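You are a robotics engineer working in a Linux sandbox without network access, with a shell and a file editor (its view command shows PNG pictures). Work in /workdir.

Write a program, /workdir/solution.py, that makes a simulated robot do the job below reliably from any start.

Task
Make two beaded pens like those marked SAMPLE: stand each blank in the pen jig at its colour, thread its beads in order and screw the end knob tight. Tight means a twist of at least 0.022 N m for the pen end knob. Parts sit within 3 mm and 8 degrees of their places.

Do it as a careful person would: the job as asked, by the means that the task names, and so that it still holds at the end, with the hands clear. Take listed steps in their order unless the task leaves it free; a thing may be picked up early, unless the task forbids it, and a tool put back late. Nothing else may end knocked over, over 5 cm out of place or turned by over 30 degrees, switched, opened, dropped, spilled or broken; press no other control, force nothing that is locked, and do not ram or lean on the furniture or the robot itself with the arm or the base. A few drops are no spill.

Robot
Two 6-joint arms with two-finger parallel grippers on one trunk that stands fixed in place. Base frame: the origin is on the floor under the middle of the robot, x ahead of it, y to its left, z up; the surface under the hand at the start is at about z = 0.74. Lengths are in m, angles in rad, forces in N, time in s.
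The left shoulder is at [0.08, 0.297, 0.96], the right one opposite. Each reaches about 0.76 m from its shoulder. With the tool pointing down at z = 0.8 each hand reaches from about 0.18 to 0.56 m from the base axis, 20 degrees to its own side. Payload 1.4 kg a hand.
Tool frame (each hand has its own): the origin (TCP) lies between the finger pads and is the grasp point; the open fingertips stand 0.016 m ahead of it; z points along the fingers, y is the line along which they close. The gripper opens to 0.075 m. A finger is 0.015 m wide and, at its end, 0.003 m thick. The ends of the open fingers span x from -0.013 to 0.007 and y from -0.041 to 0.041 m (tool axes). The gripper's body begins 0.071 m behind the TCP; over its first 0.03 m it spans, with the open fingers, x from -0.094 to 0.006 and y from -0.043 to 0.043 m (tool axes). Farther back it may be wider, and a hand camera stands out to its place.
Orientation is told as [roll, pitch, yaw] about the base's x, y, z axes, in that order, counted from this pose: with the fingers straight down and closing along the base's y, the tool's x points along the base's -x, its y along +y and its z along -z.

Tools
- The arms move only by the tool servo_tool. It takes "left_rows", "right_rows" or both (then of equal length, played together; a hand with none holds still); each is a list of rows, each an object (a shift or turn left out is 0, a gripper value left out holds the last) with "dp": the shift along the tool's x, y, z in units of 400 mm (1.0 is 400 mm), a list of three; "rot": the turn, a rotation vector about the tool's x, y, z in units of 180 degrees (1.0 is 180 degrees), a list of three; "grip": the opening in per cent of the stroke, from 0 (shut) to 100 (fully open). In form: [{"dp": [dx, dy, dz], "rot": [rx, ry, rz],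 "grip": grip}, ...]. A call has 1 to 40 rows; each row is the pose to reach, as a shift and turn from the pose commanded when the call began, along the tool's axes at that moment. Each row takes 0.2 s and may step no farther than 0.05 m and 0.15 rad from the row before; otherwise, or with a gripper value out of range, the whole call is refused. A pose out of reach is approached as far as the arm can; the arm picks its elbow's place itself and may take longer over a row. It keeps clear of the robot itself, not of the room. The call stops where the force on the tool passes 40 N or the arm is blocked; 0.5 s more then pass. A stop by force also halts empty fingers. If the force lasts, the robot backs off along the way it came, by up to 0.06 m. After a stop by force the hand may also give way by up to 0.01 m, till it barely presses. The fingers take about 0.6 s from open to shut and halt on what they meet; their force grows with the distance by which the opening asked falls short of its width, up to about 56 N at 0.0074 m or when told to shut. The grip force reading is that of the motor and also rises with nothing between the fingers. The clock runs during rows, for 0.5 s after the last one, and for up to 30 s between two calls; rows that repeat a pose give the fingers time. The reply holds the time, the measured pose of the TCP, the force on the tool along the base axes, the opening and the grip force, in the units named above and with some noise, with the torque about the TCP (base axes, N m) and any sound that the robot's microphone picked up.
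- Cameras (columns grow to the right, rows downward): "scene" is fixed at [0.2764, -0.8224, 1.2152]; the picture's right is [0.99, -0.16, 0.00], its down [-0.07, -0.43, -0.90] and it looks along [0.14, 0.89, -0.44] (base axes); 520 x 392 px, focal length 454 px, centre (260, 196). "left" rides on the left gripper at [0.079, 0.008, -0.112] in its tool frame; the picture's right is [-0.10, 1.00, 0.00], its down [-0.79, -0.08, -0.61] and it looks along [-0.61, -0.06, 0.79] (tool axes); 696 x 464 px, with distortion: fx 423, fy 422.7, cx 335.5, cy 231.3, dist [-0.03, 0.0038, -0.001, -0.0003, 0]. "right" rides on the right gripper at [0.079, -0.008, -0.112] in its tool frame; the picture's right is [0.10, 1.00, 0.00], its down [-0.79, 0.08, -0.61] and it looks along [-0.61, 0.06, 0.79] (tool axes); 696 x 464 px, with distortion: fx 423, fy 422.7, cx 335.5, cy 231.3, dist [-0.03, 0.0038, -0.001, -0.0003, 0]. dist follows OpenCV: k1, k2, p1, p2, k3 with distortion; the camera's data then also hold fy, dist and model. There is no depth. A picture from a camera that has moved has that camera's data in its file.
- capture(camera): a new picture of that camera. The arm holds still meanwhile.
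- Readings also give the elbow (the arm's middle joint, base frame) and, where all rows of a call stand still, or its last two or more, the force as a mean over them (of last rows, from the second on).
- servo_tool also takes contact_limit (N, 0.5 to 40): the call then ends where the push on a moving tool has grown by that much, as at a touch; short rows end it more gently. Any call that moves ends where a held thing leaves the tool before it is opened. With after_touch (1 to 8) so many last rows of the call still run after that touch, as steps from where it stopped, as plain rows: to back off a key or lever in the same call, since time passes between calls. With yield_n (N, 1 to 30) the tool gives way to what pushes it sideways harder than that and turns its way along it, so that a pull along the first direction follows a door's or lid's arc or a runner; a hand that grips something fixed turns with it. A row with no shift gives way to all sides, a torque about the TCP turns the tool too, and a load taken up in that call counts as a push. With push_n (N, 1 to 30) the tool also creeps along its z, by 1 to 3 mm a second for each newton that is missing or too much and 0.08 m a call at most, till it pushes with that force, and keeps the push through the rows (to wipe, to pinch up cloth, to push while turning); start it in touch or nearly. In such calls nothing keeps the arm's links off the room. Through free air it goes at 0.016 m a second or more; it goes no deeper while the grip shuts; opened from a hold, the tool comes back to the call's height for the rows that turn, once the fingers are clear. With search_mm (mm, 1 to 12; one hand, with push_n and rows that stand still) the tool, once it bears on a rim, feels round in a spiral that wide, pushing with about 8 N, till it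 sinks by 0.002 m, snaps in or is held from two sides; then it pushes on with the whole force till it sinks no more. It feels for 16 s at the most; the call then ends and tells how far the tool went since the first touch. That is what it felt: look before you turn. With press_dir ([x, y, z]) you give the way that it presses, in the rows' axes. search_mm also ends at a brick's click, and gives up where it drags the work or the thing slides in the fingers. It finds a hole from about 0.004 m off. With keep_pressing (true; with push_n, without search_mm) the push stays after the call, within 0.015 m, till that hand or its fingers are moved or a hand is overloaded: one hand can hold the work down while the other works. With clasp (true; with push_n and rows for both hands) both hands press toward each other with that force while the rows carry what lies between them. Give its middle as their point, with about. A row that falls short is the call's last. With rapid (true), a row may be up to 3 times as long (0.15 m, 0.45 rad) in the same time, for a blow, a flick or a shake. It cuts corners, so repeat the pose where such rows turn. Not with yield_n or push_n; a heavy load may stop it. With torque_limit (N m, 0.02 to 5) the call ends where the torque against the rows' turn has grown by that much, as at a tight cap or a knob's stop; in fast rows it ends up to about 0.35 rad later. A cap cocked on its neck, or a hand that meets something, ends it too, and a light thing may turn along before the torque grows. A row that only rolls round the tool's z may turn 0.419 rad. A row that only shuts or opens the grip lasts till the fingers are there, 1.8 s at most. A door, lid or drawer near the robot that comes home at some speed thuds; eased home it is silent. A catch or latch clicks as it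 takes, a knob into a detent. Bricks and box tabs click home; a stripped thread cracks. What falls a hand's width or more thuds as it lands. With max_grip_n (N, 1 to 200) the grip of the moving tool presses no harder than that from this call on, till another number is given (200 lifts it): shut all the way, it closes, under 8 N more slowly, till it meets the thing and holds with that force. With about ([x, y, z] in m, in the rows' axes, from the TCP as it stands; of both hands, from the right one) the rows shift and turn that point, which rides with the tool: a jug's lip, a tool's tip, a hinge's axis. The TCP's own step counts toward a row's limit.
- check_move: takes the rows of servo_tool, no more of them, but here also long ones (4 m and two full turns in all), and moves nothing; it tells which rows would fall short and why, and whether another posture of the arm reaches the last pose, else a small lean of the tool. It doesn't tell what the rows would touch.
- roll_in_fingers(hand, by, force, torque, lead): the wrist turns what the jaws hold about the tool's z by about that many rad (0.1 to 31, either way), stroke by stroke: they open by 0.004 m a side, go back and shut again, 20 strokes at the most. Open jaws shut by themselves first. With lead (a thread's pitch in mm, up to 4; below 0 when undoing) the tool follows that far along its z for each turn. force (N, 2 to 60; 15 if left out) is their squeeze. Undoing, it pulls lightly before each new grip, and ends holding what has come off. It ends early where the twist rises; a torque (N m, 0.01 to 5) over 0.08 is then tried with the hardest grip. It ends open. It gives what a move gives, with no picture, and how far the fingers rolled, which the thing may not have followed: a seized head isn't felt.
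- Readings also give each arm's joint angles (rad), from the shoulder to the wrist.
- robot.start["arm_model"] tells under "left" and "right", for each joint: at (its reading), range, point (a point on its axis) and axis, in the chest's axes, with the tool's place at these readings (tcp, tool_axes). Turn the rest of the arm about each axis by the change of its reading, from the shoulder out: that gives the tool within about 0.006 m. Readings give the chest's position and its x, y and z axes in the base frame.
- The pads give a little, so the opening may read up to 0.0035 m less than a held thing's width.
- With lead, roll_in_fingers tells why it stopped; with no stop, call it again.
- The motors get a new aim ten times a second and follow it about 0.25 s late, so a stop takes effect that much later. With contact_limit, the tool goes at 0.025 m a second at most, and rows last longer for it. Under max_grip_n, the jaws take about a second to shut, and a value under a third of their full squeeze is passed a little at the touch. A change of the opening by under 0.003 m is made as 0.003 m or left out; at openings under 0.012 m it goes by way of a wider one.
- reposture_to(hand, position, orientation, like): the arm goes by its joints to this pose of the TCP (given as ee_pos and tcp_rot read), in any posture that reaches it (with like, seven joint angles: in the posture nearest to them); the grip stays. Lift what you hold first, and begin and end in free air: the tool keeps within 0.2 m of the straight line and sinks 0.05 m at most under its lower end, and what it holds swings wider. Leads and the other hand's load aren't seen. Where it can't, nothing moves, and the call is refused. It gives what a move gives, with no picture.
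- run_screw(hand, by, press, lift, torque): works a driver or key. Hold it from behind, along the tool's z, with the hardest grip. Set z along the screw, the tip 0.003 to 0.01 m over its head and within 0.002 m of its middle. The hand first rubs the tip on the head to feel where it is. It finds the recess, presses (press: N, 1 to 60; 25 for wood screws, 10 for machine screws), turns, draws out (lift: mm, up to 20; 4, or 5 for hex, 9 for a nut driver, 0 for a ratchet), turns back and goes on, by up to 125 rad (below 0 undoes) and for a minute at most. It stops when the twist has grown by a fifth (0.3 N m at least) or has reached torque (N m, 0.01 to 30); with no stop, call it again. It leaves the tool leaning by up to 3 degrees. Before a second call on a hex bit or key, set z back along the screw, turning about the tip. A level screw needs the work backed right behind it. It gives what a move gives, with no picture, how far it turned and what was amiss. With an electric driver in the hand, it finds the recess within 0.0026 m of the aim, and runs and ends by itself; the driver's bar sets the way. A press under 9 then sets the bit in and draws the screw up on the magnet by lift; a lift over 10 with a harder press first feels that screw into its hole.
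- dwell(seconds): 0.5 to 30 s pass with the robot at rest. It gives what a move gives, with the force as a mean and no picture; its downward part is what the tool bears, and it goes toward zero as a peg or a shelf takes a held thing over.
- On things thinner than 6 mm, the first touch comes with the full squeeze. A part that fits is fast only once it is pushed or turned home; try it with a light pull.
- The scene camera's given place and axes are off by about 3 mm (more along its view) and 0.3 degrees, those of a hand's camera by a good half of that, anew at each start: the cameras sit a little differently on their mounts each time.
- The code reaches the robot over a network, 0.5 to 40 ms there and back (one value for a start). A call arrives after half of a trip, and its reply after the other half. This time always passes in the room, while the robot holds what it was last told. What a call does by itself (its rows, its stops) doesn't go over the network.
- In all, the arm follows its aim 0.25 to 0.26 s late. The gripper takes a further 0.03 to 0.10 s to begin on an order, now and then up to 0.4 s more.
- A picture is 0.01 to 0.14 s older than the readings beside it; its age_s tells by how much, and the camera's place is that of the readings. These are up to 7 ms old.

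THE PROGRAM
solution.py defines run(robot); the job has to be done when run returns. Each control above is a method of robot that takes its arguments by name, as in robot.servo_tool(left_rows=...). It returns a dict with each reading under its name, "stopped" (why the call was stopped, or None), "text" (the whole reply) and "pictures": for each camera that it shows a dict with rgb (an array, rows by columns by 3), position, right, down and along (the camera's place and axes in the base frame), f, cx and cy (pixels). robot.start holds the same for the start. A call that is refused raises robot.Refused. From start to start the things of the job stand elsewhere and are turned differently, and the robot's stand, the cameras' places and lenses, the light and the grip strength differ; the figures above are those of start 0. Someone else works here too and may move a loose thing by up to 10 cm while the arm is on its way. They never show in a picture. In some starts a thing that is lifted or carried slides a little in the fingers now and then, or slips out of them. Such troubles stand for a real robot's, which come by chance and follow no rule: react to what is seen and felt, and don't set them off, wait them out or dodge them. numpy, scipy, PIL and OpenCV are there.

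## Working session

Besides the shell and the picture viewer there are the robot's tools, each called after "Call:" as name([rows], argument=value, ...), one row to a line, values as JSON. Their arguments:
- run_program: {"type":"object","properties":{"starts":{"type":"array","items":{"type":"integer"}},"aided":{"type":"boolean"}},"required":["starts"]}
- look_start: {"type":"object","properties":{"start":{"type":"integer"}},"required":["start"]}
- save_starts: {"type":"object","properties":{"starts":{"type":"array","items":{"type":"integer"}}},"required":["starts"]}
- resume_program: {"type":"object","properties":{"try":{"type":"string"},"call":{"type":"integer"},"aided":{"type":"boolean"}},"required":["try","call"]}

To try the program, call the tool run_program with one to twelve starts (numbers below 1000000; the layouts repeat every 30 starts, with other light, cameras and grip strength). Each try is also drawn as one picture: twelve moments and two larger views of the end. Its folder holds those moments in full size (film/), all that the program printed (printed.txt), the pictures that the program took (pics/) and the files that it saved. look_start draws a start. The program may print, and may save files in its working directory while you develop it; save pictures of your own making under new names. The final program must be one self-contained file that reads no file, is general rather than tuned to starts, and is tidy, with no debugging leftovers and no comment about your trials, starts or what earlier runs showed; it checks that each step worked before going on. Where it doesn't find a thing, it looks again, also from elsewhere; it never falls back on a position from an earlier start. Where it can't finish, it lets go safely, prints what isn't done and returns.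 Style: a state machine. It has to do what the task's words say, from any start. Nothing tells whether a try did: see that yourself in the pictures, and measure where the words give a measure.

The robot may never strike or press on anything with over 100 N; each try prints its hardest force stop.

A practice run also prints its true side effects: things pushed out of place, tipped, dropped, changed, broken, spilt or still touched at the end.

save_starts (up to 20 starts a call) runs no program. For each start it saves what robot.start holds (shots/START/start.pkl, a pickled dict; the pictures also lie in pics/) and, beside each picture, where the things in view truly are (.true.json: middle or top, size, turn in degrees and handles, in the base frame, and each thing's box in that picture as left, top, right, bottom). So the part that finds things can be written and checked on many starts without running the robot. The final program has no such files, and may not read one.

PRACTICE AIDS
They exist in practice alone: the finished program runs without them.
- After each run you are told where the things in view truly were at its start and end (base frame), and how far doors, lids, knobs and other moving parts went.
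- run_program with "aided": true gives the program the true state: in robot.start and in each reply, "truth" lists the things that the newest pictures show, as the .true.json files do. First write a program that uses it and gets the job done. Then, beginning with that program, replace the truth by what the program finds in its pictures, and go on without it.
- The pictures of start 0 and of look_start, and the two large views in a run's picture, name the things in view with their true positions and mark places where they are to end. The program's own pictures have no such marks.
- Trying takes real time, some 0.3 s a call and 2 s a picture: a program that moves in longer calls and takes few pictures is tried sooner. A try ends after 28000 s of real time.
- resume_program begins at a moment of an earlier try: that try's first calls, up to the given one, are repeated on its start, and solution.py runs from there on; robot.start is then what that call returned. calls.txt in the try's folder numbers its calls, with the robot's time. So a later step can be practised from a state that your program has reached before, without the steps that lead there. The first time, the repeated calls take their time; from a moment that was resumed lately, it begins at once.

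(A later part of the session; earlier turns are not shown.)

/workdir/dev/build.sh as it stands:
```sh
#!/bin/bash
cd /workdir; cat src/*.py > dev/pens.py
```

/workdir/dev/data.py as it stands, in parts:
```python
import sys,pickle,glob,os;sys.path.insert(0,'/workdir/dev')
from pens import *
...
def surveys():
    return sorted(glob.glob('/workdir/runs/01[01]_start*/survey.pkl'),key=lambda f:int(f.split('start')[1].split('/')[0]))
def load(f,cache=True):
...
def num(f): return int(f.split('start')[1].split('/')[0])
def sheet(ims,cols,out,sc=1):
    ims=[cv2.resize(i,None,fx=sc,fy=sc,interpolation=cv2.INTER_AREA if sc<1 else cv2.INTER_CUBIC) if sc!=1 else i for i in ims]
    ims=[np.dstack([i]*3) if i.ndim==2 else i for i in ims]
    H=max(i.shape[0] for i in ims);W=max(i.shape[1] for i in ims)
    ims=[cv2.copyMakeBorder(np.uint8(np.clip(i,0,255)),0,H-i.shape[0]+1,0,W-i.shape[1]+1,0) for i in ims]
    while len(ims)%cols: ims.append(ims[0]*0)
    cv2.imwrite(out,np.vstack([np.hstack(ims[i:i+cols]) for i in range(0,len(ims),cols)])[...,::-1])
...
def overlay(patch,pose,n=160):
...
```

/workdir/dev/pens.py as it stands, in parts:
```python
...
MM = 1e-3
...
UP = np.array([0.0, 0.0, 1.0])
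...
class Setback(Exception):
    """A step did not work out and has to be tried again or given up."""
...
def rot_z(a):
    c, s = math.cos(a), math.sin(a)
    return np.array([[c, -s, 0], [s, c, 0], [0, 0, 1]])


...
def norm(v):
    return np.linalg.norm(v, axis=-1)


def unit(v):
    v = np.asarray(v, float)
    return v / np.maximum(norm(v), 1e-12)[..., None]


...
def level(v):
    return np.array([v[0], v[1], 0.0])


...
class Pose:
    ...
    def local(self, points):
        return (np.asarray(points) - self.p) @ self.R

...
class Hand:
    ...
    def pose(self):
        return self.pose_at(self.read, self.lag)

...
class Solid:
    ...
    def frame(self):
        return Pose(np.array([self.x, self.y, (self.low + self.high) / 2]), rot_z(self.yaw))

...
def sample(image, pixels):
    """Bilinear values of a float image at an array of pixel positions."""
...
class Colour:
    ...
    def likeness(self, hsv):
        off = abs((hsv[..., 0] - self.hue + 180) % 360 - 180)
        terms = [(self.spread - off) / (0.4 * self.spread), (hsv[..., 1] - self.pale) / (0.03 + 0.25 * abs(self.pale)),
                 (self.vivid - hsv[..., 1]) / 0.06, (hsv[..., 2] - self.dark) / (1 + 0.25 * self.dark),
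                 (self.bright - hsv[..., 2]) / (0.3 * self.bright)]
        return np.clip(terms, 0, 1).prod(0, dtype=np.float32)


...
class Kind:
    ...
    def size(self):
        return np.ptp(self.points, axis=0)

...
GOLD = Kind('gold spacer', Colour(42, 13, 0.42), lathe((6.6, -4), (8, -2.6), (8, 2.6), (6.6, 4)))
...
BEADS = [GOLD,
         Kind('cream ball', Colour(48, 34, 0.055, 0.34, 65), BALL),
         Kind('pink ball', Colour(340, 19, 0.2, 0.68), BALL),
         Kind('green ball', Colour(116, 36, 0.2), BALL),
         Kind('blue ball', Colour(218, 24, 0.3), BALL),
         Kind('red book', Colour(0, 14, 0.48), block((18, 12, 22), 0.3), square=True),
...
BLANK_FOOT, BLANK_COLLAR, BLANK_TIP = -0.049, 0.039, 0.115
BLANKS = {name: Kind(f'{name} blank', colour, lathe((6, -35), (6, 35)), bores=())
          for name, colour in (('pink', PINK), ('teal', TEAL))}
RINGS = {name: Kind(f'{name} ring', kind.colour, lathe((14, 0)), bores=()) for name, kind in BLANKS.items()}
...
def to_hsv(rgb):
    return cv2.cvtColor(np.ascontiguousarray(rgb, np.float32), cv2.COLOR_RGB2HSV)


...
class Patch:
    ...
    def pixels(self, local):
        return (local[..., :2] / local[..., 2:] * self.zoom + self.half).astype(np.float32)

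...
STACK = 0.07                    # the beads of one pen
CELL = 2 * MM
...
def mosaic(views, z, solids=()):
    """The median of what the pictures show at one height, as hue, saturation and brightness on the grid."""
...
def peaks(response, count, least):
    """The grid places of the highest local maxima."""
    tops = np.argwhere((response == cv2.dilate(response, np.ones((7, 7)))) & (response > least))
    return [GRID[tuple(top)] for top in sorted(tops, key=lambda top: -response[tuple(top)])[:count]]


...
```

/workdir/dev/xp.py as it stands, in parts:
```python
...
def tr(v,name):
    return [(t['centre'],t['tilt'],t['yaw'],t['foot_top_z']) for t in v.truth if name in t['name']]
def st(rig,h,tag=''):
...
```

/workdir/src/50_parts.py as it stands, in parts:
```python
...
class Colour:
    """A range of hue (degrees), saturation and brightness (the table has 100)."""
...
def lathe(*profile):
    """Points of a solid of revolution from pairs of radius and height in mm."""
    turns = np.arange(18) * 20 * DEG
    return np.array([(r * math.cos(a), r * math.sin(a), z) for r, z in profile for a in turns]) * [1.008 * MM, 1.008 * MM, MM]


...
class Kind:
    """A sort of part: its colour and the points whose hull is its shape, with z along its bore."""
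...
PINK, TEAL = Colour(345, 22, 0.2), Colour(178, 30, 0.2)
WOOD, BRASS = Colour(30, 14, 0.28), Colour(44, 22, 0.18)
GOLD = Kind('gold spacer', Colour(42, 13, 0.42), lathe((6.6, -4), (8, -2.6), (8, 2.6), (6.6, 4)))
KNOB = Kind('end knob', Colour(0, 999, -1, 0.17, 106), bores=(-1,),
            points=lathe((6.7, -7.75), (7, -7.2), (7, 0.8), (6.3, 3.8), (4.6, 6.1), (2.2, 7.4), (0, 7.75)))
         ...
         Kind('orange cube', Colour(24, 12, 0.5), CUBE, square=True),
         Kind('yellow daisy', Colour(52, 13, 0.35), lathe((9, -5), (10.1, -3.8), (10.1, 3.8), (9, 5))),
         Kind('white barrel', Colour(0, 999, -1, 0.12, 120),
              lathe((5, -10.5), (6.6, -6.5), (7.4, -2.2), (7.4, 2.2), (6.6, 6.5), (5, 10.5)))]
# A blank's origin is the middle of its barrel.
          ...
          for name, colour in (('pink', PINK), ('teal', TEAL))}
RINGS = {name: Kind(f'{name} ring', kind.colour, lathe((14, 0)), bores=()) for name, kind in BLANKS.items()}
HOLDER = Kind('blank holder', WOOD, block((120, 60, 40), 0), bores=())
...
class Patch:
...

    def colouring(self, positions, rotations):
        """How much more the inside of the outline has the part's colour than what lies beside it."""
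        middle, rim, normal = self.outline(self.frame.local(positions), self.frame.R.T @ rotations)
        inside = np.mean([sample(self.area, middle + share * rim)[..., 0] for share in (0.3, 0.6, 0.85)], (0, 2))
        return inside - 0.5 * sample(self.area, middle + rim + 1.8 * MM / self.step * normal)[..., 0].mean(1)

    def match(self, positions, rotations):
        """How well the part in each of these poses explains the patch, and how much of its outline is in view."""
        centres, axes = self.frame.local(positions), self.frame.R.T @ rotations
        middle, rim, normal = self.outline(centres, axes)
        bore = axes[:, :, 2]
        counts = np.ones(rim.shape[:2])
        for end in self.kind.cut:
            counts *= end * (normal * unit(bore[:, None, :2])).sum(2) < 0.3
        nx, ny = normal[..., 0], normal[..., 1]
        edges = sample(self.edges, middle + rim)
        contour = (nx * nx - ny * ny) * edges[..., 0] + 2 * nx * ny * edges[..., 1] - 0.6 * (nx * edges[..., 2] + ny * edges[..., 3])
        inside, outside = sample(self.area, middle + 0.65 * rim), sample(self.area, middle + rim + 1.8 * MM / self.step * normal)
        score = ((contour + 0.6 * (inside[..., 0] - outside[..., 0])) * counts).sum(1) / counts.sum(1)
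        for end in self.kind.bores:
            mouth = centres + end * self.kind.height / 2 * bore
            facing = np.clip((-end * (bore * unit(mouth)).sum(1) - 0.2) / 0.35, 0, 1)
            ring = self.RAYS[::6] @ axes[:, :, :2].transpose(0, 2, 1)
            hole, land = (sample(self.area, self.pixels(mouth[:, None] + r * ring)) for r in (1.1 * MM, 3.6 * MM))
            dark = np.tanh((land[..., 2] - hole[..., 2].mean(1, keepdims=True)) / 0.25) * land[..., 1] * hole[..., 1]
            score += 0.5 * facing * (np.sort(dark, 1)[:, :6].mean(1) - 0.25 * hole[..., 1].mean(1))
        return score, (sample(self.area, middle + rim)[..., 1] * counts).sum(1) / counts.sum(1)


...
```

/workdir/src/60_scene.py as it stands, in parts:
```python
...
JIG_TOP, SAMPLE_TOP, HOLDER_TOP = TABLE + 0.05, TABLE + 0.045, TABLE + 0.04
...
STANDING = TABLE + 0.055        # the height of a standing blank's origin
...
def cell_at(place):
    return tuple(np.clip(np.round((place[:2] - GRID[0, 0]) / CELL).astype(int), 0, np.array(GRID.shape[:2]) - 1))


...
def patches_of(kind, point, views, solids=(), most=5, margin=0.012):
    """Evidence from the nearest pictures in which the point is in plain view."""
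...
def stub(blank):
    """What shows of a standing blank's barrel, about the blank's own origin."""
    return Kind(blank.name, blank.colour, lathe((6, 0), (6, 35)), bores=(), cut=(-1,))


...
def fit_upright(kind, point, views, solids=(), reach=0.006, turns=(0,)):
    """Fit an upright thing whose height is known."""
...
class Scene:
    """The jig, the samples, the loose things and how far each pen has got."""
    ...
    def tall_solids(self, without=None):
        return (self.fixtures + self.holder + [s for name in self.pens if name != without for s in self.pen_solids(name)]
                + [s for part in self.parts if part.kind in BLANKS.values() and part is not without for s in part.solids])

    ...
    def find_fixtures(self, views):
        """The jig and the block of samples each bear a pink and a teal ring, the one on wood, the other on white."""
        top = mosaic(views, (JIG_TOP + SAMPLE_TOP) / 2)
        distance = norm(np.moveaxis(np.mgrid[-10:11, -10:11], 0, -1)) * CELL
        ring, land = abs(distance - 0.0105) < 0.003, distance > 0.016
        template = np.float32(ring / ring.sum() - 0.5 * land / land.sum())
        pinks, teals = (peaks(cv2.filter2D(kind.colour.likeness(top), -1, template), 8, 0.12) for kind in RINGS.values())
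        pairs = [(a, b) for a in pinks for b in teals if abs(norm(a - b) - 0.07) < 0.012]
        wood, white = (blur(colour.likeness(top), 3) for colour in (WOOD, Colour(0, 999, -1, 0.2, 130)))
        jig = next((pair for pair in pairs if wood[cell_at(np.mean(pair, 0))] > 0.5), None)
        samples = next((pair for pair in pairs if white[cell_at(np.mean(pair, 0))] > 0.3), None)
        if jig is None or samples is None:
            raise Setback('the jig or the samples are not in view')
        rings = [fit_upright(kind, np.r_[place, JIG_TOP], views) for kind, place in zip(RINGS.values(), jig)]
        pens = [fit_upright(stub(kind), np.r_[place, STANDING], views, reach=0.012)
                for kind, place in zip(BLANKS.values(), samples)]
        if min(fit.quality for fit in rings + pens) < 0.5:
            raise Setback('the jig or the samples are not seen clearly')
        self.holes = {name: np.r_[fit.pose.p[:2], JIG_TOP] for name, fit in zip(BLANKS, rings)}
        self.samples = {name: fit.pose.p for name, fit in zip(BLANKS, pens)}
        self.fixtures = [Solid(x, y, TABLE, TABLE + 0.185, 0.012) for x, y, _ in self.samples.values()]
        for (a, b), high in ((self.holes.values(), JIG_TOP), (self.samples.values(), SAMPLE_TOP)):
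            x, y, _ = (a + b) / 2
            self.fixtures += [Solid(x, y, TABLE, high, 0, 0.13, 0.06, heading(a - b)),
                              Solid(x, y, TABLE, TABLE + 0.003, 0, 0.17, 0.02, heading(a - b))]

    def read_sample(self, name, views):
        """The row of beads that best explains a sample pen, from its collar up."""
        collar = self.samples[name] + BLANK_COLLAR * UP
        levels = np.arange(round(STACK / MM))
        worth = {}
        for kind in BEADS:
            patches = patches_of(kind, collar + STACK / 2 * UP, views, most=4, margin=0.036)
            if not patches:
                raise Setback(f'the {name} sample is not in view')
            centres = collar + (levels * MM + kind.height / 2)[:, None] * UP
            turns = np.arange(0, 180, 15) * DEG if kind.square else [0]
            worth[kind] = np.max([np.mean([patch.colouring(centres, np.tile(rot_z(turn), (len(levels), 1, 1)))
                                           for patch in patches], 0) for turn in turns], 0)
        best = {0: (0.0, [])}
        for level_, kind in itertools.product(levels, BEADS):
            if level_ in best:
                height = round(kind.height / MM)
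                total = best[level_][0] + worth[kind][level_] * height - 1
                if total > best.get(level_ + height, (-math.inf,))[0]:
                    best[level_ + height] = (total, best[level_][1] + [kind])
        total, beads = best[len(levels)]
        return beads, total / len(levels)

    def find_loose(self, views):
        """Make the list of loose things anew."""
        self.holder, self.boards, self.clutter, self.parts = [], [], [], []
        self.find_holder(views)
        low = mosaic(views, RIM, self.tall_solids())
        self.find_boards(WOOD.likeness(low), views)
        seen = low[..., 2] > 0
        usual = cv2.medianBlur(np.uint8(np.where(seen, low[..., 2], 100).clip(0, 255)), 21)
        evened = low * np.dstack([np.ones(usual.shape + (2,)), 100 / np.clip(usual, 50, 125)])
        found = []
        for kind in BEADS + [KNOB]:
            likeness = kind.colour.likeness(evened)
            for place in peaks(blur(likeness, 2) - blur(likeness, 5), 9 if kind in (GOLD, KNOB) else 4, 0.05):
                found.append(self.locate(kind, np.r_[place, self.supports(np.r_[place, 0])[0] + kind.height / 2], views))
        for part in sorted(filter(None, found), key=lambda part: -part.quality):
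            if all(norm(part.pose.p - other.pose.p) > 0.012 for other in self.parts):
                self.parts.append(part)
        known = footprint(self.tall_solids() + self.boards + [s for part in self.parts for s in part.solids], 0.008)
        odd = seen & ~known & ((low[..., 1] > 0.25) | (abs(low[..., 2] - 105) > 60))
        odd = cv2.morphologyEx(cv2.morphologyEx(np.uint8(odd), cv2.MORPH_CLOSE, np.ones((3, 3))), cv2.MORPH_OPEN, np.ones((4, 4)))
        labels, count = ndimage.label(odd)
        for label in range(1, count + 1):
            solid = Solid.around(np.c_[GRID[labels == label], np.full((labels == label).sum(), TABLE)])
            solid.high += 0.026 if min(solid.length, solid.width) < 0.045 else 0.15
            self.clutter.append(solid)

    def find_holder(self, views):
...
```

```bash
cd /workdir; sh dev/build.sh; rm -f tmp/a.png; time python dev/tscene.py 2>&1 | cut -c1-700
```

```text
0 t 1.4 1.4 15.1 hole gap 70.7 70.2 [('crggp', 0.39), ('yycgyg', 0.35)] 2 ['MISSING gold spacer [ 0.43 -0.09  0.74]', 'MISSING white barrel [ 0.39 -0.19  0.75]', 'BOARD 3', 'EXTRA end knob [ 0.39 -0.19  0.75] q1.61', 'EXTRA gold spacer [0.57 0.4  0.75] q0.85', 'EXTRA gold spacer [0.57 0.46 0.75] q0.81', 'EXTRA gold spacer [0.6  0.4  0.75] q0.80', 'EXTRA gold spacer [0.6  0.46 0.75] q0.80', 'EXTRA yellow daisy [ 0.43 -0.09  0.74] q0.75', 'EXTRA end knob [0.7  0.43 0.75] q0.60']
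1 t 1.3 1.3 13.6 hole gap 69.9 70.8 [('cgrgp', 0.51), ('pywgg', 0.45)] 2 ['cream ball e=[-0.19  0.32 -0.04] tilt 34/38 q1.97', 'MISSING gold spacer [ 0.6  -0.12  0.74]', 'white barrel e=[1.52 1.67 0.8 ] tilt 21/0 q1.34', 'MISSING end knob [0.39 0.09 0.76]', 'EXTRA gold spacer [0.58 0.34 0.75] q0.76', 'EXTRA gold spacer [0.6  0.34 0.75] q0.72', 'EXTRA end knob [0.71 0.37 0.75] q0.51', 'EXTRA end knob [0.72 0.47 0.75] q0.46']
2 t 1.3 1.3 13.9 hole gap 70.3 70.7 [('crggp', 0.45), ('yycgyg', 0.35)] 2 ['MISSING gold spacer [ 0.54 -0.19  0.74]', 'purple cube e=[-1.53  2.13 -0.55] tilt 39/40 q1.50', 'MISSING gold spacer [ 0.37 -0.34  0.75]', 'EXTRA gold spacer [0.58 0.35 0.75] q0.85', 'EXTRA gold spacer [0.58 0.4  0.75] q0.80', 'EXTRA gold spacer [0.5  0.35 0.75] q0.77', 'EXTRA gold spacer [0.6  0.35 0.75] q0.71', 'EXTRA end knob [0.7  0.37 0.75] q0.62']
5 the jig or the samples are not seen clearly
8 t 1.4 1.4 15.5 hole gap 69.5 70.9 [('crggp', 0.44), ('yycgyg', 0.31)] 2 ['cream ball e=[-0.66 -1.38 -1.91] tilt 53/59 q1.45', 'yellow daisy e=[-2.3  -1.91 -2.3 ] tilt 0/0 q1.75', 'MISSING gold spacer [ 0.39 -0.25  0.75]', 'green ball e=[-1.27 -1.64 -2.72] tilt 0/0 q1.93', 'EXTRA gold spacer [0.58 0.41 0.75] q0.82', 'EXTRA end knob [ 0.64 -0.34  0.75] q0.74', 'EXTRA gold spacer [0.6  0.41 0.75] q0.73', 'EXTRA end knob [0.71 0.37 0.75] q0.72']
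10 t 1.4 1.5 14.8 hole gap 70.1 69.2 [('crggp', 0.42), ('pywgg', 0.32)] 2 ['red book e=[-2.88  0.24 -1.86] tilt 0/0 q1.45', 'gold spacer e=[-3.34 -0.65 -1.95] tilt 0/0 q1.70', 'yellow daisy e=[-2.24 -1.1  -2.09] tilt 0/0 q1.67', 'end knob e=[-1.96  0.12  0.89] tilt 89/90 q0.97', 'BOARD 4', 'EXTRA gold spacer [0.6  0.4  0.75] q0.76', 'EXTRA gold spacer [0.6  0.45 0.75] q0.75', 'EXTRA end knob [0.7  0.41 0.75] q0.74', 'EXTRA gold spacer [0.57 0.39 0.75] q0.72']
11 t 1.3 1.5 14.6 hole gap 70.9 70.1 [('crggp', 0.39), ('pgcog', 0.33)] 2 ['cream ball e=[-1.17  0.13 -1.5 ] tilt 78/80 q1.54', 'red book e=[-0.81  0.36 -0.13] tilt 89/90 q1.31', 'MISSING gold spacer [ 0.55 -0.15  0.74]', 'yellow daisy e=[-1.23  0.44 -2.83] tilt 0/0 q1.39', 'MISSING white barrel [ 0.45 -0.18  0.76]', 'MISSING end knob [0.39 0.23 0.76]', 'EXTRA end knob [ 0.44 -0.18  0.76] q1.67', 'EXTRA gold spacer [0.58 0.39 0.74] q0.82', 'EXTRA gold spacer [0.58 0.45 0.74] q0.75', 'EXTRA gold spacer [0.6  0.46 0.75] q0.72', 'EXTRA gold spacer [0.5  0.34 0.75] q0.71', 'EXTRA end knob [0.7  0.42 0.75] q0.66']
16 t 1.3 1.4 14.8 hole gap 70.4 69.7 [('cgrgp', 0.43), ('pgcog', 0.38)] 2 ['MISSING white barrel [ 0.58 -0.08  0.75]', 'gold spacer e=[-0.11  0.12  0.78] tilt 61/58 q1.29', 'EXTRA end knob [ 0.58 -0.08  0.75] q1.25', 'EXTRA gold spacer [0.58 0.39 0.75] q0.82', 'EXTRA gold spacer [0.6  0.4  0.75] q0.81', 'EXTRA gold spacer [0.6  0.46 0.75] q0.75', 'EXTRA gold spacer [0.58 0.45 0.75] q0.71', 'EXTRA end knob [0.7  0.42 0.75] q0.55', 'EXTRA end knob [0.72 0.48 0.75] q0.46']
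17 t 1.4 1.5 13.8 hole gap 69.4 68.6 [('cgrgp', 0.48), ('pywgg', 0.33)] 2 ['MISSING cream ball [ 0.6  -0.41  0.75]', 'gold spacer e=[-2.02 -1.78 -2.26] tilt 0/0 q1.20', 'purple cube e=[-0.74 -1.6  -0.15] tilt 90/90 q1.52', 'white barrel e=[-1.86 -2.02  2.94] tilt 0/0 q1.53', 'EXTRA end knob [ 0.6  -0.41  0.75] q1.12', 'EXTRA gold spacer [0.6  0.36 0.75] q0.77', 'EXTRA end knob [0.47 0.49 0.75] q0.74']
18 t 1.3 1.5 15.4 hole gap 69.9 70.6 [('crgpg', 0.42), ('gywog', 0.3)] 2 ['gold spacer e=[-3.26  1.21 -1.41] tilt 20/29 q1.33', 'yellow daisy e=[-2.31  0.15 -2.51] tilt 0/0 q1.31', 'white barrel e=[-4.37  1.03  2.03] tilt 84/85 q1.06', 'gold spacer e=[-1.94  0.08  3.42] tilt 27/0 q1.27', 'end knob e=[-3.49  1.56 -1.39] tilt 0/0 q0.71', 'end knob e=[-1.47  0.69  2.03] tilt 15/0 q0.95', 'blue ball e=[-2.65 -0.04  1.98] tilt 0/0 q2.13', 'BOARD 3', 'EXTRA gold spacer [0.57 0.34 0.75] q0.77', 'EXTRA gold spacer [0.57 0.4  0.75] q0.76', 'EXTRA gold spacer [0.6  0.4  0.75] q0.75', 'EXTRA gold spacer [0.6  0.34 0.75] q0.73', 'EXTRA end knob [ 0.64 -0.34  0.75] q0.60', 'EXTRA end knob [0.7  0.37 0.75
22 t 1.3 1.5 14.7 hole gap 69.9 70.4 [('crggp', 0.42), ('pywgg', 0.39)] 2 ['end knob e=[-0.12  0.96  2.81] tilt 39/90 q1.07', 'BOARD 3', 'EXTRA gold spacer [0.58 0.4  0.75] q0.83', 'EXTRA gold spacer [0.58 0.34 0.74] q0.74', 'EXTRA gold spacer [0.51 0.34 0.75] q0.73', 'EXTRA end knob [0.7  0.37 0.75] q0.66']
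28 the jig or the samples are not seen clearly
real	3m8.266s
user	3m3.736s
sys	0m3.706s
```

```bash
cd /workdir; python - <<'E'
import re
p='src/60_scene.py';s=open(p).read()
s=s.replace("pens = [fit_upright(stub(kind), np.r_[place, STANDING], views, reach=0.012)","pens = [fit_upright(stub(kind), np.r_[place, STANDING - JIG_TOP + SAMPLE_TOP], views, reach=0.012)")
open(p,'w').write(s)
E
sh dev/build.sh; cat > tmp/t1.py <<'E'
import sys;sys.path.insert(0,'/workdir/dev')
from data import *
ims=[]
for f in surveys():
    hands,views,truth=load(f);sc=Scene()
    try: sc.find_fixtures(views)
    except Setback as e: print(num(f),e);continue
    rec=[sc.read_sample(n,views) for n in BLANKS]
    print(num(f),[(''.join(k.name[0] for k in b),round(float(q),2)) for b,q in rec],[np.round(p*1e3,1) for p in sc.samples.values()],[(t['centre'],t['foot_top_z']) for t in truth if 'sample' in t['name'].lower() and 'pen' in t['name']])
    if num(f) in(0,5,11,18):
      for n in BLANKS:
        for pa in patches_of(GOLD,sc.samples[n]+(BLANK_COLLAR+.035)*UP,views,most=4,margin=.036):
            im=cv2.resize(np.uint8(np.clip(pa.rgb*1.2,0,255)),(300,300));ims.append(im[:,85:215])
sheet(ims,16,'tmp/a.png',.8)
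E
rm -f tmp/a.png; python tmp/t1.py
```

```text
0 [('cgrgp', 0.49), ('yyycgg', 0.43)] [array([ 648.7, -173.5,  789.7]), array([ 648.9, -243.8,  789.8])] []
1 [('cgrgp', 0.58), ('pywgg', 0.43)] [array([ 648.7, -225.1,  790.7]), array([ 646.7, -295.6,  789.9])] []
2 [('cgrgp', 0.58), ('pgcog', 0.41)] [array([ 649.2, -225. ,  790.3]), array([ 649.5, -295.6,  790.3])] []
5 the jig or the samples are not seen clearly
8 [('cgrgp', 0.58), ('pywgg', 0.43)] [array([ 649.2, -226.3,  790. ]), array([ 651.2, -297.4,  789.7])] []
10 [('cgrgp', 0.53), ('pywgg', 0.48)] [array([ 647.3, -176.1,  790.1]), array([ 646.9, -245.8,  789.3])] []
11 [('cgrgp', 0.47), ('pocgg', 0.38)] [array([ 648.8, -175. ,  790.3]), array([ 645.5, -245. ,  789.4])] []
16 [('cgrgp', 0.53), ('yyycgg', 0.41)] [array([ 648. , -175.6,  790.4]), array([ 647.9, -245.4,  790.1])] []
17 [('cgrgp', 0.55), ('pgywg', 0.32)] [array([ 648.1, -277.1,  790.6]), array([ 646.5, -345.2,  789.4])] []
18 [('cgrgp', 0.59), ('pywgg', 0.5)] [array([ 648.4, -224.8,  789.6]), array([ 649. , -295.4,  789.7])] []
22 [('cgrgp', 0.56), ('pgywg', 0.38)] [array([ 651.9, -225. ,  790.1]), array([ 645.6, -295. ,  789.3])] []
28 the jig or the samples are not seen clearly
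```

View /workdir/tmp/a.png

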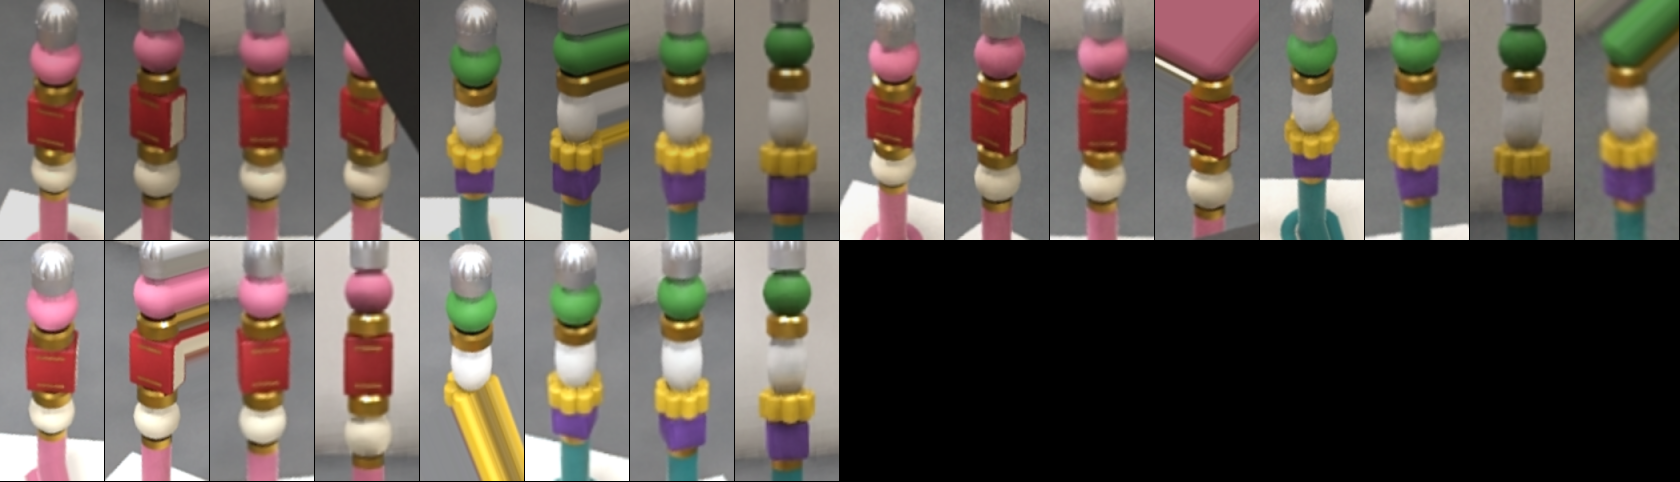

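```bash
cd /workdir; cat > tmp/t1.py <<'E'
import sys;sys.path.insert(0,'/workdir/dev')
from data import *
import pens
def worth_table(sc,name,views,W):
    collar=sc.samples[name]+BLANK_COLLAR*UP;levels=np.arange(round(STACK/MM));worth={}
    for kind in BEADS:
        patches=patches_of(kind,collar+STACK/2*UP,views,most=5,margin=.036)
        centres=collar+(levels*MM+kind.height/2)[:,None]*UP
        tot=[];wt=[]
        for pa in patches:
            back=-unit(level(pa.frame.R[:,2]));side=np.cross(UP,back);r=kind.size[:2].mean()/2
            def at(pts): return sample(pa.area,pa.pixels(pa.frame.local(centres[:,None]+np.array(pts))))
            face=at([.9*r*(back*np.cos(a)+side*np.sin(a))+h*kind.height*UP for a in(-.8,-.4,0,.4,.8) for h in(-.35,-.17,0,.17,.35)])
            beside=at([s*(r+2*MM+3*MM*kind.square)*side+h*kind.height*UP for s in(-1,1) for h in (-.15,.15)])
            tot.append(face[...,0].mean(1)-W*beside[...,0].mean(1));wt.append(face[...,1].mean(1))
        worth[kind]=np.sum(tot,0)/(np.sum(wt,0)+.1)
    return worth
def dp(worth):
    levels=np.arange(round(STACK/MM));best={0:[(0.,[])]}
    for l,kind in itertools.product(levels,BEADS):
        if l in best:
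            h=round(kind.height/MM)
            best[l+h]=sorted(best.get(l+h,[])+[(t+worth[kind][l]*h-1,b+[kind]) for t,b in best[l]],key=lambda e:-e[0])[:2]
    return [(''.join(k.name[0] for k in b),round(float(t),1)) for t,b in best[70]]
for f in surveys():
    hands,views,truth=load(f);sc=Scene()
    try: sc.find_fixtures(views)
    except Setback as e: print(num(f),e);continue
    print(num(f),[dp(worth_table(sc,n,views,.5)) for n in BLANKS])
E
python tmp/t1.py
cat > tmp/t2.py <<'E'
import sys;sys.path.insert(0,'/workdir/dev')
from data import *
import pens
old=pens.fit_upright
ims=[]
def fu(kind,point,views,*a,**k):
    f=old(kind,point,views,*a,**k);print(kind.name,point,f.pose.p,round(f.quality,2),round(f.seen,2))
    ims.extend([overlay(p,f.pose) for p in patches_of(kind,point,views,margin=.02)]);
    while len(ims)%5:ims.append(ims[0]*0)
    return f
pens.fit_upright=fu
for f in surveys():
    if num(f) not in(5,28):continue
    hands,views,truth=load(f);sc=Scene()
    try: sc.find_fixtures(views)
    except Setback as e: print(num(f),e);continue
sheet(ims,10,'tmp/a.png')
E
rm tmp/a.png; python tmp/t2.py
```

```text
0 [[('cgrgp', 37.5), ('cggrp', 36.0)], [('pggcgo', 31.9), ('pggcgp', 31.9)]]
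1 [[('cggrp', 34.4), ('cgrgp', 34.4)], [('pgywg', 33.9), ('pygwg', 31.4)]]
2 [[('cgrgp', 43.9), ('cggrp', 37.0)], [('pocgg', 34.4), ('ppcgg', 34.4)]]
5 the jig or the samples are not seen clearly
8 [[('cgrgp', 42.5), ('cggrp', 36.4)], [('pywgg', 33.9), ('pgywg', 33.2)]]
10 [[('cgrgp', 41.7), ('gcrgp', 35.2)], [('pgywg', 38.4), ('pygwg', 36.3)]]
11 [[('cgrgp', 39.4), ('gcrgp', 34.5)], [('pgywg', 26.6), ('ppcgg', 25.1)]]
16 [[('cgrgp', 37.3), ('cggrp', 35.2)], [('pgywg', 33.3), ('pygwg', 30.8)]]
17 [[('cgrgp', 36.9), ('cggrp', 36.0)], [('pgywg', 28.1), ('gpywg', 25.0)]]
18 [[('cgrgp', 47.3), ('gcrgp', 39.4)], [('pywgg', 41.2), ('pgywg', 36.1)]]
22 [[('cgrgp', 41.8), ('cggrp', 34.8)], [('pgywg', 27.1), ('pygwg', 24.4)]]
28 the jig or the samples are not seen clearly
pink ring [0.68 0.01 0.79] [0.68 0.02 0.79] 0.33 1.0
teal ring [0.68 0.08 0.79] [0.67 0.09 0.79] 0.26 1.0
pink blank [ 0.65 -0.22  0.79] [ 0.65 -0.23  0.79] 0.89 0.82
teal blank [ 0.65 -0.3   0.79] [ 0.65 -0.3   0.79] 0.9 0.87
5 the jig or the samples are not seen clearly
pink ring [ 0.65 -0.01  0.79] [ 0.64 -0.    0.79] 0.3 1.0
teal ring [0.68 0.06 0.79] [0.68 0.06 0.79] 0.22 0.96
pink blank [ 0.65 -0.28  0.79] [ 0.65 -0.28  0.79] 1.43 0.97
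teal blank [ 0.65 -0.35  0.79] [ 0.65 -0.35  0.79] 1.18 0.92
28 the jig or the samples are not seen clearly
```

View /workdir/tmp/a.png

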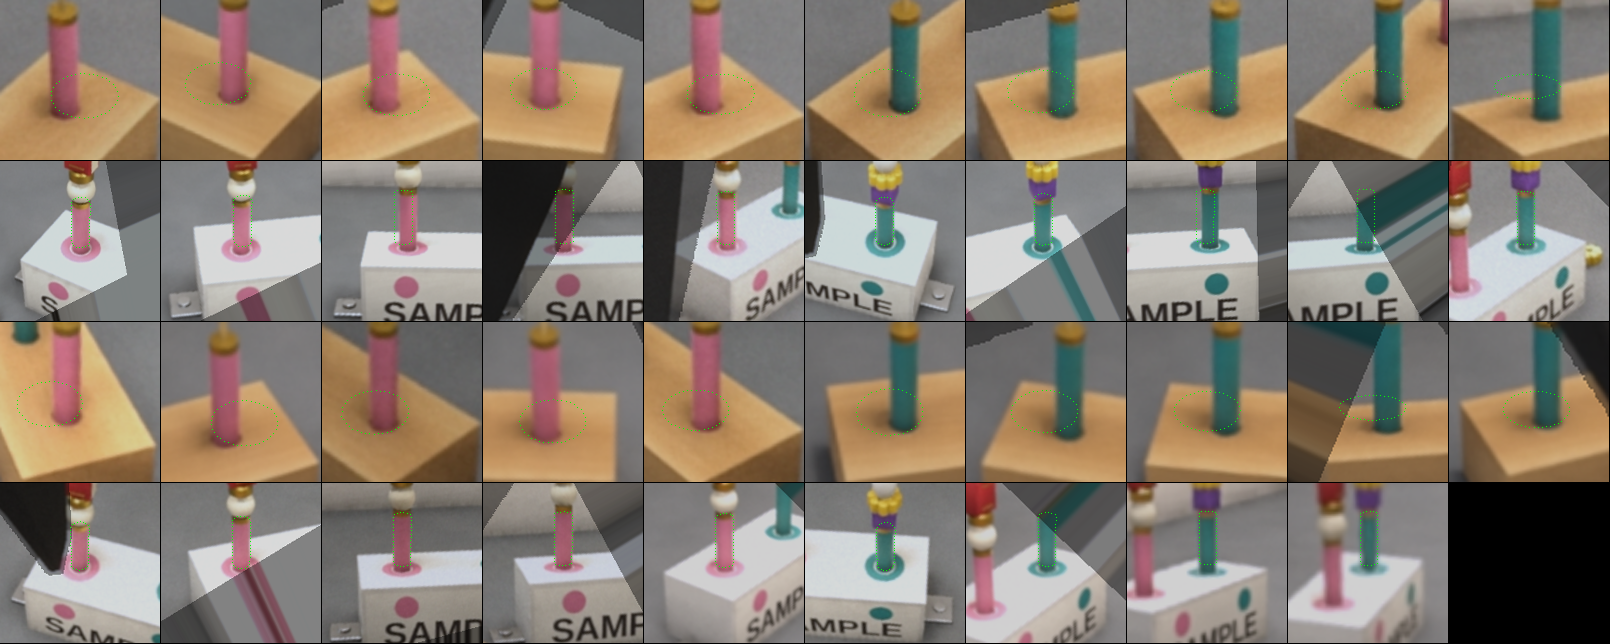

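```bash
cd /workdir; python - <<'E'
p='src/60_scene.py';s=open(p).read()
a=s.index("        jig = next((pair");b=s.index("        pens = [fit_upright(stub")
s=s[:a]+'''        jigs = [[fit_upright(kind, np.r_[place, JIG_TOP], views) for kind, place in zip(RINGS.values(), pair)]
                for pair in pairs if wood[cell_at(np.mean(pair, 0))] > 0.5]
        samples = next((pair for pair in pairs if white[cell_at(np.mean(pair, 0))] > 0.3), None)
        if not jigs or samples is None:
            raise Setback('the jig or the samples are not in view')
        rings = max(jigs, key=lambda fits: min(fit.quality for fit in fits))
'''+s[b:]
open(p,'w').write(s)
E
sh dev/build.sh
cat > tmp/t1.py <<'E'
import sys;sys.path.insert(0,'/workdir/dev')
from data import *
rows=[];stats={}
for f in surveys():
    hands,views,truth=load(f);sc=Scene();sc.find_fixtures(views)
    for n in BLANKS:
        collar=sc.samples[n]+BLANK_COLLAR*UP
        for pa in patches_of(GOLD,collar+STACK/2*UP,views,most=5,margin=.04):
            back=-unit(level(pa.frame.R[:,2]));side=np.cross(UP,back)
            pts=collar+np.arange(76,-6,-.5)[:,None,None]*MM*UP+np.array([.008*(back*np.cos(a)+side*np.sin(a)) for a in np.linspace(-.7,.7,9)])
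            px=pa.pixels(pa.frame.local(pts));c=sample(pa.rgb,px)*sample(pa.area,px)[...,1:2]
            if n=='teal': rows.append(c*1.2)
            lv=np.arange(76,-6,-.5)
            for nm,lo,hi in ([('purple',3,11),('daisy',17,23),('white',30,42),('gold',48,52),('green',58,66)] if n=='teal' else [('cream',4,12),('gold1',18,22),('red',28,42),('gold2',48,52),('pink',58,66)]):
                m=(lv>=lo)&(lv<=hi);h=to_hsv(c[m]).reshape(-1,3)
                if h[:,2].min()>5: h[:,0]=(h[:,0]+60)%360-60;stats.setdefault(nm,[]).append(np.median(h,0))
for k,v in stats.items(): print(k,len(v),np.percentile(v,[3,20,50,80,97],0).T.round(2).tolist())
sheet(rows,60,'tmp/a.png',2.5)
E
rm tmp/a.png; python tmp/t1.py
```

```text
Traceback (most recent call last):
  File "/workdir/tmp/t1.py", line 5, in <module>
    hands,views,truth=load(f);sc=Scene();sc.find_fixtures(views)
                                         ~~~~~~~~~~~~~~~~^^^^^^^
  File "/workdir/dev/pens.py", line 1102, in find_fixtures
    raise Setback('the jig or the samples are not seen clearly')
pens.Setback: the jig or the samples are not seen clearly
```

View /workdir/tmp/a.png

```text
The path /workdir/tmp/a.png does not exist. Please provide a valid path.
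```

```bash
cd /workdir; python tmp/t2.py; cat > tmp/t3.py <<'E'
import sys;sys.path.insert(0,'/workdir/dev')
from data import *
ims=[]
for f in surveys():
    if num(f) not in(5,28):continue
    hands,views,truth=load(f);top=mosaic(views,(JIG_TOP+SAMPLE_TOP)/2)
    print([t['centre'] for t in truth if 'jig' in t['name']])
    distance = norm(np.moveaxis(np.mgrid[-10:11, -10:11], 0, -1)) * CELL
    ring, land = abs(distance - 0.0105) < 0.003, distance > 0.016
    template = np.float32(ring / ring.sum() - 0.5 * land / land.sum())
    for kind in RINGS.values():
        r=cv2.filter2D(kind.colour.likeness(top), -1, template);print([(p,round(float(r[cell_at(p)]),2)) for p in peaks(r,12,.1)])
    ims.append(cv2.cvtColor(top,cv2.COLOR_HSV2RGB)[::-1,::-1]*1.2)
sheet(ims,2,'tmp/a.png',1.3)
E
rm tmp/a.png; python tmp/t3.py
```

```text
pink ring [0.68 0.01 0.79] [0.68 0.02 0.79] 0.33 1.0
teal ring [0.68 0.08 0.79] [0.67 0.09 0.79] 0.26 1.0
pink ring [0.68 0.01 0.79] [0.68 0.02 0.79] 0.33 1.0
teal ring [0.67 0.07 0.79] [0.66 0.07 0.79] 0.25 1.0
pink blank [ 0.65 -0.22  0.79] [ 0.65 -0.23  0.79] 0.89 0.82
teal blank [ 0.65 -0.3   0.79] [ 0.65 -0.3   0.79] 0.9 0.87
5 the jig or the samples are not seen clearly
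pink ring [ 0.65 -0.01  0.79] [ 0.64 -0.    0.79] 0.3 1.0
teal ring [0.68 0.06 0.79] [0.68 0.06 0.79] 0.22 0.96
pink ring [ 0.65 -0.01  0.79] [ 0.64 -0.    0.79] 0.3 1.0
teal ring [0.68 0.05 0.79] [0.67 0.05 0.79] 0.22 1.0
pink ring [ 0.66 -0.01  0.79] [ 0.65 -0.01  0.79] 0.2 1.0
teal ring [0.68 0.06 0.79] [0.68 0.06 0.79] 0.22 0.96
pink ring [0.66 0.01 0.79] [ 0.64 -0.    0.79] 0.31 1.0
teal ring [0.68 0.06 0.79] [0.68 0.06 0.79] 0.22 0.96
pink blank [ 0.65 -0.28  0.79] [ 0.65 -0.28  0.79] 1.43 0.97
teal blank [ 0.65 -0.35  0.79] [ 0.65 -0.35  0.79] 1.18 0.92
28 the jig or the samples are not seen clearly
[]
[(array([ 0.8 , -0.14]), 0.8), (array([ 0.65, -0.22]), 0.57), (array([ 0.78, -0.21]), 0.39), (array([ 0.77, -0.21]), 0.36), (array([0.69, 0.03]), 0.34), (array([0.68, 0.01]), 0.3), (array([ 0.6 , -0.24]), 0.23), (array([ 0.61, -0.25]), 0.18), (array([ 0.78, -0.23]), 0.18), (array([ 0.77, -0.2 ]), 0.17), (array([ 0.61, -0.23]), 0.12), (array([ 0.45, -0.06]), 0.1)]
[(array([ 0.5 , -0.12]), 0.91), (array([ 0.65, -0.3 ]), 0.72), (array([0.68, 0.08]), 0.3), (array([0.67, 0.07]), 0.29), (array([ 0.6, -0.3]), 0.27), (array([ 0.62, -0.3 ]), 0.19), (array([ 0.5 , -0.14]), 0.18), (array([ 0.48, -0.13]), 0.17), (array([ 0.5 , -0.11]), 0.17), (array([ 0.49, -0.11]), 0.16), (array([ 0.52, -0.13]), 0.16), (array([ 0.52, -0.12]), 0.16)]
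[]
[(array([ 0.77, -0.3 ]), 0.79), (array([ 0.65, -0.28]), 0.67), (array([ 0.78, -0.23]), 0.53), (array([ 0.69, -0.28]), 0.32), (array([ 0.68, -0.29]), 0.3), (array([ 0.65, -0.01]), 0.29), (array([ 0.66, -0.01]), 0.28), (array([0.66, 0.01]), 0.26), (array([ 0.75, -0.3 ]), 0.24), (array([ 0.59, -0.28]), 0.21), (array([0.48, 0.14]), 0.19), (array([ 0.61, -0.29]), 0.13)]
[(array([ 0.65, -0.35]), 0.86), (array([ 0.5 , -0.17]), 0.84), (array([0.68, 0.06]), 0.28), (array([0.68, 0.05]), 0.28), (array([ 0.6 , -0.35]), 0.2), (array([ 0.6 , -0.34]), 0.2), (array([ 0.62, -0.35]), 0.18), (array([ 0.5 , -0.19]), 0.16), (array([ 0.5 , -0.16]), 0.16), (array([ 0.5 , -0.16]), 0.16), (array([ 0.48, -0.16]), 0.15), (array([ 0.52, -0.17]), 0.15)]
```

View /workdir/tmp/a.png

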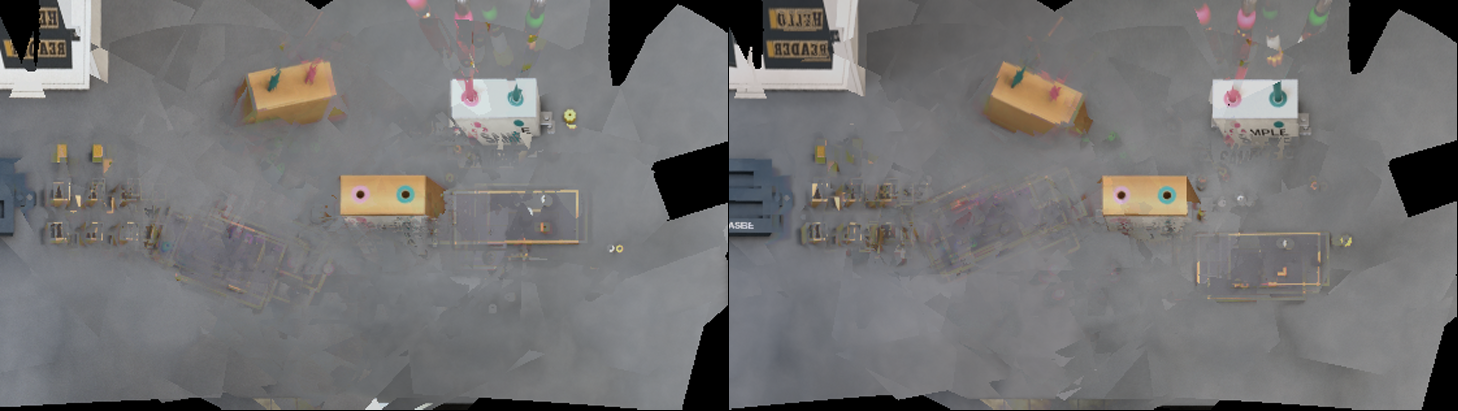

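```bash
cd /workdir; python - <<'E'
p='src/50_parts.py';s=open(p).read()
s=s.replace("""RINGS = {name: Kind(f'{name} ring', kind.colour, lathe((14, 0)), bores=()) for name, kind in BLANKS.items()}""",
"""RINGS = {name: Kind(f'{name} ring', colour, lathe((14, 0)), bores=())
         for name, colour in (('pink', Colour(328, 44, 0.08)), ('teal', TEAL))}""")
open(p,'w').write(s)
E
sh dev/build.sh; rm tmp/a.png; python tmp/t1.py
```

```text
cream 57 [[36.21, 37.34, 38.58, 40.06, 49.83], [0.12, 0.17, 0.2, 0.23, 0.25], [116.0, 134.95, 153.69, 170.62, 202.73]]
gold1 60 [[35.48, 37.37, 38.18, 39.46, 40.72], [0.2, 0.38, 0.65, 0.71, 0.76], [77.54, 93.71, 102.69, 123.12, 150.87]]
red 56 [[-0.52, 0.03, 0.67, 1.16, 3.65], [0.7, 0.71, 0.73, 0.73, 0.75], [82.35, 99.89, 108.41, 122.86, 143.61]]
gold2 55 [[7.11, 14.97, 27.75, 35.02, 38.54], [0.7, 0.71, 0.73, 0.74, 0.77], [76.98, 91.54, 98.71, 108.91, 116.91]]
pink 51 [[-19.19, -16.61, -13.6, -10.77, -2.84], [0.41, 0.44, 0.45, 0.46, 0.47], [99.48, 112.34, 130.91, 153.7, 175.33]]
purple 51 [[148.52, 270.6, 274.14, 275.54, 277.17], [0.36, 0.45, 0.47, 0.49, 0.5], [59.96, 83.27, 89.51, 103.18, 118.39]]
daisy 54 [[38.93, 42.67, 43.63, 45.14, 47.02], [0.46, 0.64, 0.75, 0.77, 0.8], [98.13, 119.53, 141.05, 156.69, 185.52]]
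white 54 [[26.25, 32.66, 36.35, 39.71, 47.55], [0.03, 0.08, 0.1, 0.16, 0.4], [109.07, 138.62, 147.68, 162.15, 191.49]]
gold 53 [[29.23, 34.72, 37.16, 38.73, 40.09], [0.03, 0.11, 0.44, 0.7, 0.74], [73.98, 92.13, 112.81, 143.96, 173.53]]
green 48 [[41.61, 98.69, 107.33, 109.91, 112.37], [0.46, 0.5, 0.52, 0.54, 0.67], [57.02, 76.82, 87.53, 99.88, 129.95]]
```

View /workdir/tmp/a.png

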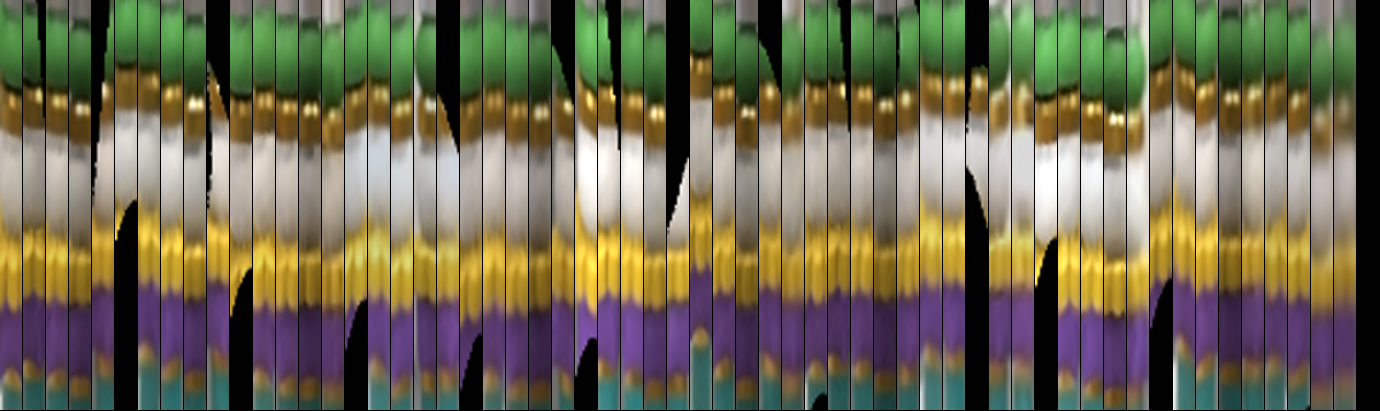

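```bash
cd /workdir; python - <<'E'
p='src/50_parts.py';s=open(p).read()
s=s.replace("Colour(42, 13, 0.42)","Colour(40, 15, 0.42)").replace("Colour(52, 13, 0.35)","Colour(49, 15, 0.35)")
s=s.replace("WOOD, BRASS = Colour(30, 14, 0.28), Colour(44, 22, 0.18)","WOOD, BRASS, WHITE = Colour(30, 14, 0.28), Colour(44, 22, 0.18), Colour(0, 999, -1, 0.18, 106)")
s=s.replace("Kind('end knob', Colour(0, 999, -1, 0.17, 106), bores=(-1,),","Kind('end knob', WHITE, bores=(-1,),")
s=s.replace("""Kind('white barrel', Colour(0, 999, -1, 0.12, 120),
              lathe((5, -10.5)""","""Kind('white barrel', WHITE, lathe((5, -10.5)""")
a=s.index("    def colouring(");b=s.index("    def match(")
s=s[:a]+'''    def colouring(self, centres):
        """For upright parts at these places: the share of the near side that has their colour, less that beside them."""
        near = -unit(level(self.frame.R[:, 2]))
        radius, height = self.kind.size[:2].mean() / 2, self.kind.height
        face = [0.9 * radius * rot_z(turn) @ near + rise * height * UP
                for turn in np.linspace(-0.8, 0.8, 5) for rise in np.linspace(-0.35, 0.35, 5)]
        beside = [(self.kind.radius + 2.5 * MM) * sign * self.frame.R[:, 0] for sign in (-1, 1)]
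        face, beside = (sample(self.area, self.pixels(self.frame.local(centres[:, None] + spots)))[..., 0].mean(1)
                        for spots in (face, beside))
        return face - 0.3 * beside

'''+s[b:]
open(p,'w').write(s)
p='src/60_scene.py';s=open(p).read()
a=s.index("    def read_sample(");b=s.index("    def find_loose(")
s=s[:a]+'''    def read_sample(self, name, views):
        """The row of beads, from the collar up, that best explains a sample pen; each picture may be a little off in height."""
        collar = self.samples[name] + BLANK_COLLAR * UP
        full, slack = round(STACK / MM), 6
        worth = {}
        for kind in BEADS:
            centres = collar + (np.arange(-slack, full + slack) * MM + kind.height / 2)[:, None] * UP
            patches = patches_of(kind, collar + STACK / 2 * UP, views, most=6, margin=0.042)
            worth[kind] = round(kind.height / MM), np.array([patch.colouring(centres) for patch in patches])
        if len(patches) < 2:
            raise Setback(f'the {name} sample is not in view')

        def rows(beads, height, total):
            if height == full:
                yield total.max(1).mean() / full - 0.02 * len(beads), beads
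            for kind, (step, table) in worth.items():
                if height + step <= full:
                    yield from rows(beads + [kind], height + step, total + step * table[:, height:height + 2 * slack + 1])

        ranked = sorted(rows([], 0, 0), key=lambda row: -row[0])
        return ranked[:2]

'''+s[b:]
open(p,'w').write(s)
E
sh dev/build.sh
cat > tmp/t1.py <<'E'
import sys;sys.path.insert(0,'/workdir/dev')
from data import *
import time
M={}
for f in surveys():
    hands,views,truth=load(f);sc=Scene();sc.find_fixtures(views);t=time.time()
    print(num(f),[[(''.join(k.name[0]+k.name[1] for k in b),round(float(q),2)) for q,b in sc.read_sample(n,views)] for n in BLANKS],round(time.time()-t,1))
    sc.find_holder(views)
    M[num(f)]=(sc,truth,{z:mosaic(views,z,sc.tall_solids()) for z in(.746,.752,.758,.764)})
pickle.dump(M,open('tmp/mos.pkl','wb'))
E
python tmp/t1.py
```

```text
0 [[('crgoregopi', 0.63), ('gocrgoregogo', 0.52)], [('puyewhgogr', 0.59), ('pugoyewhgr', 0.56)]] 2.3
1 [[('crgoregopi', 0.74), ('crregogopi', 0.58)], [('puyewhgogr', 0.57), ('pugoyewhgr', 0.52)]] 2.1
2 [[('crgoregopi', 0.74), ('crregogopi', 0.6)], [('puyewhgogr', 0.6), ('pugowhyegr', 0.55)]] 2.1
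5 [[('crgoregopi', 0.64), ('crregogopi', 0.51)], [('puyewhgogr', 0.58), ('pugoyewhgr', 0.51)]] 2.2
8 [[('crgoregopi', 0.73), ('crregogopi', 0.59)], [('puyewhgogr', 0.58), ('pugoyewhgr', 0.53)]] 2.1
10 [[('crgoregopi', 0.72), ('crregogopi', 0.58)], [('puyewhgogr', 0.59), ('pugowhyegr', 0.53)]] 2.2
11 [[('crgoregopi', 0.64), ('crregogopi', 0.5)], [('puyewhgogr', 0.56), ('pugoyewhgr', 0.53)]] 2.1
16 [[('crgoregopi', 0.71), ('crregogopi', 0.56)], [('puyewhgogr', 0.63), ('pugoyewhgr', 0.58)]] 2.2
17 [[('crgoregopi', 0.65), ('gocrgorepi', 0.5)], [('puyewhgogr', 0.52), ('pugoyewhgr', 0.46)]] 2.0
18 [[('crgoregopi', 0.76), ('crregogopi', 0.62)], [('puyewhgogr', 0.62), ('pugowhyegr', 0.58)]] 2.2
22 [[('crgoregopi', 0.64), ('crregogopi', 0.52)], [('puyewhgogr', 0.58), ('pugoyewhgr', 0.54)]] 2.2
28 [[('crgoregopi', 0.63), ('pigoregopi', 0.48)], [('puyewhgogr', 0.58), ('pugoyewhgr', 0.54)]] 1.7
```

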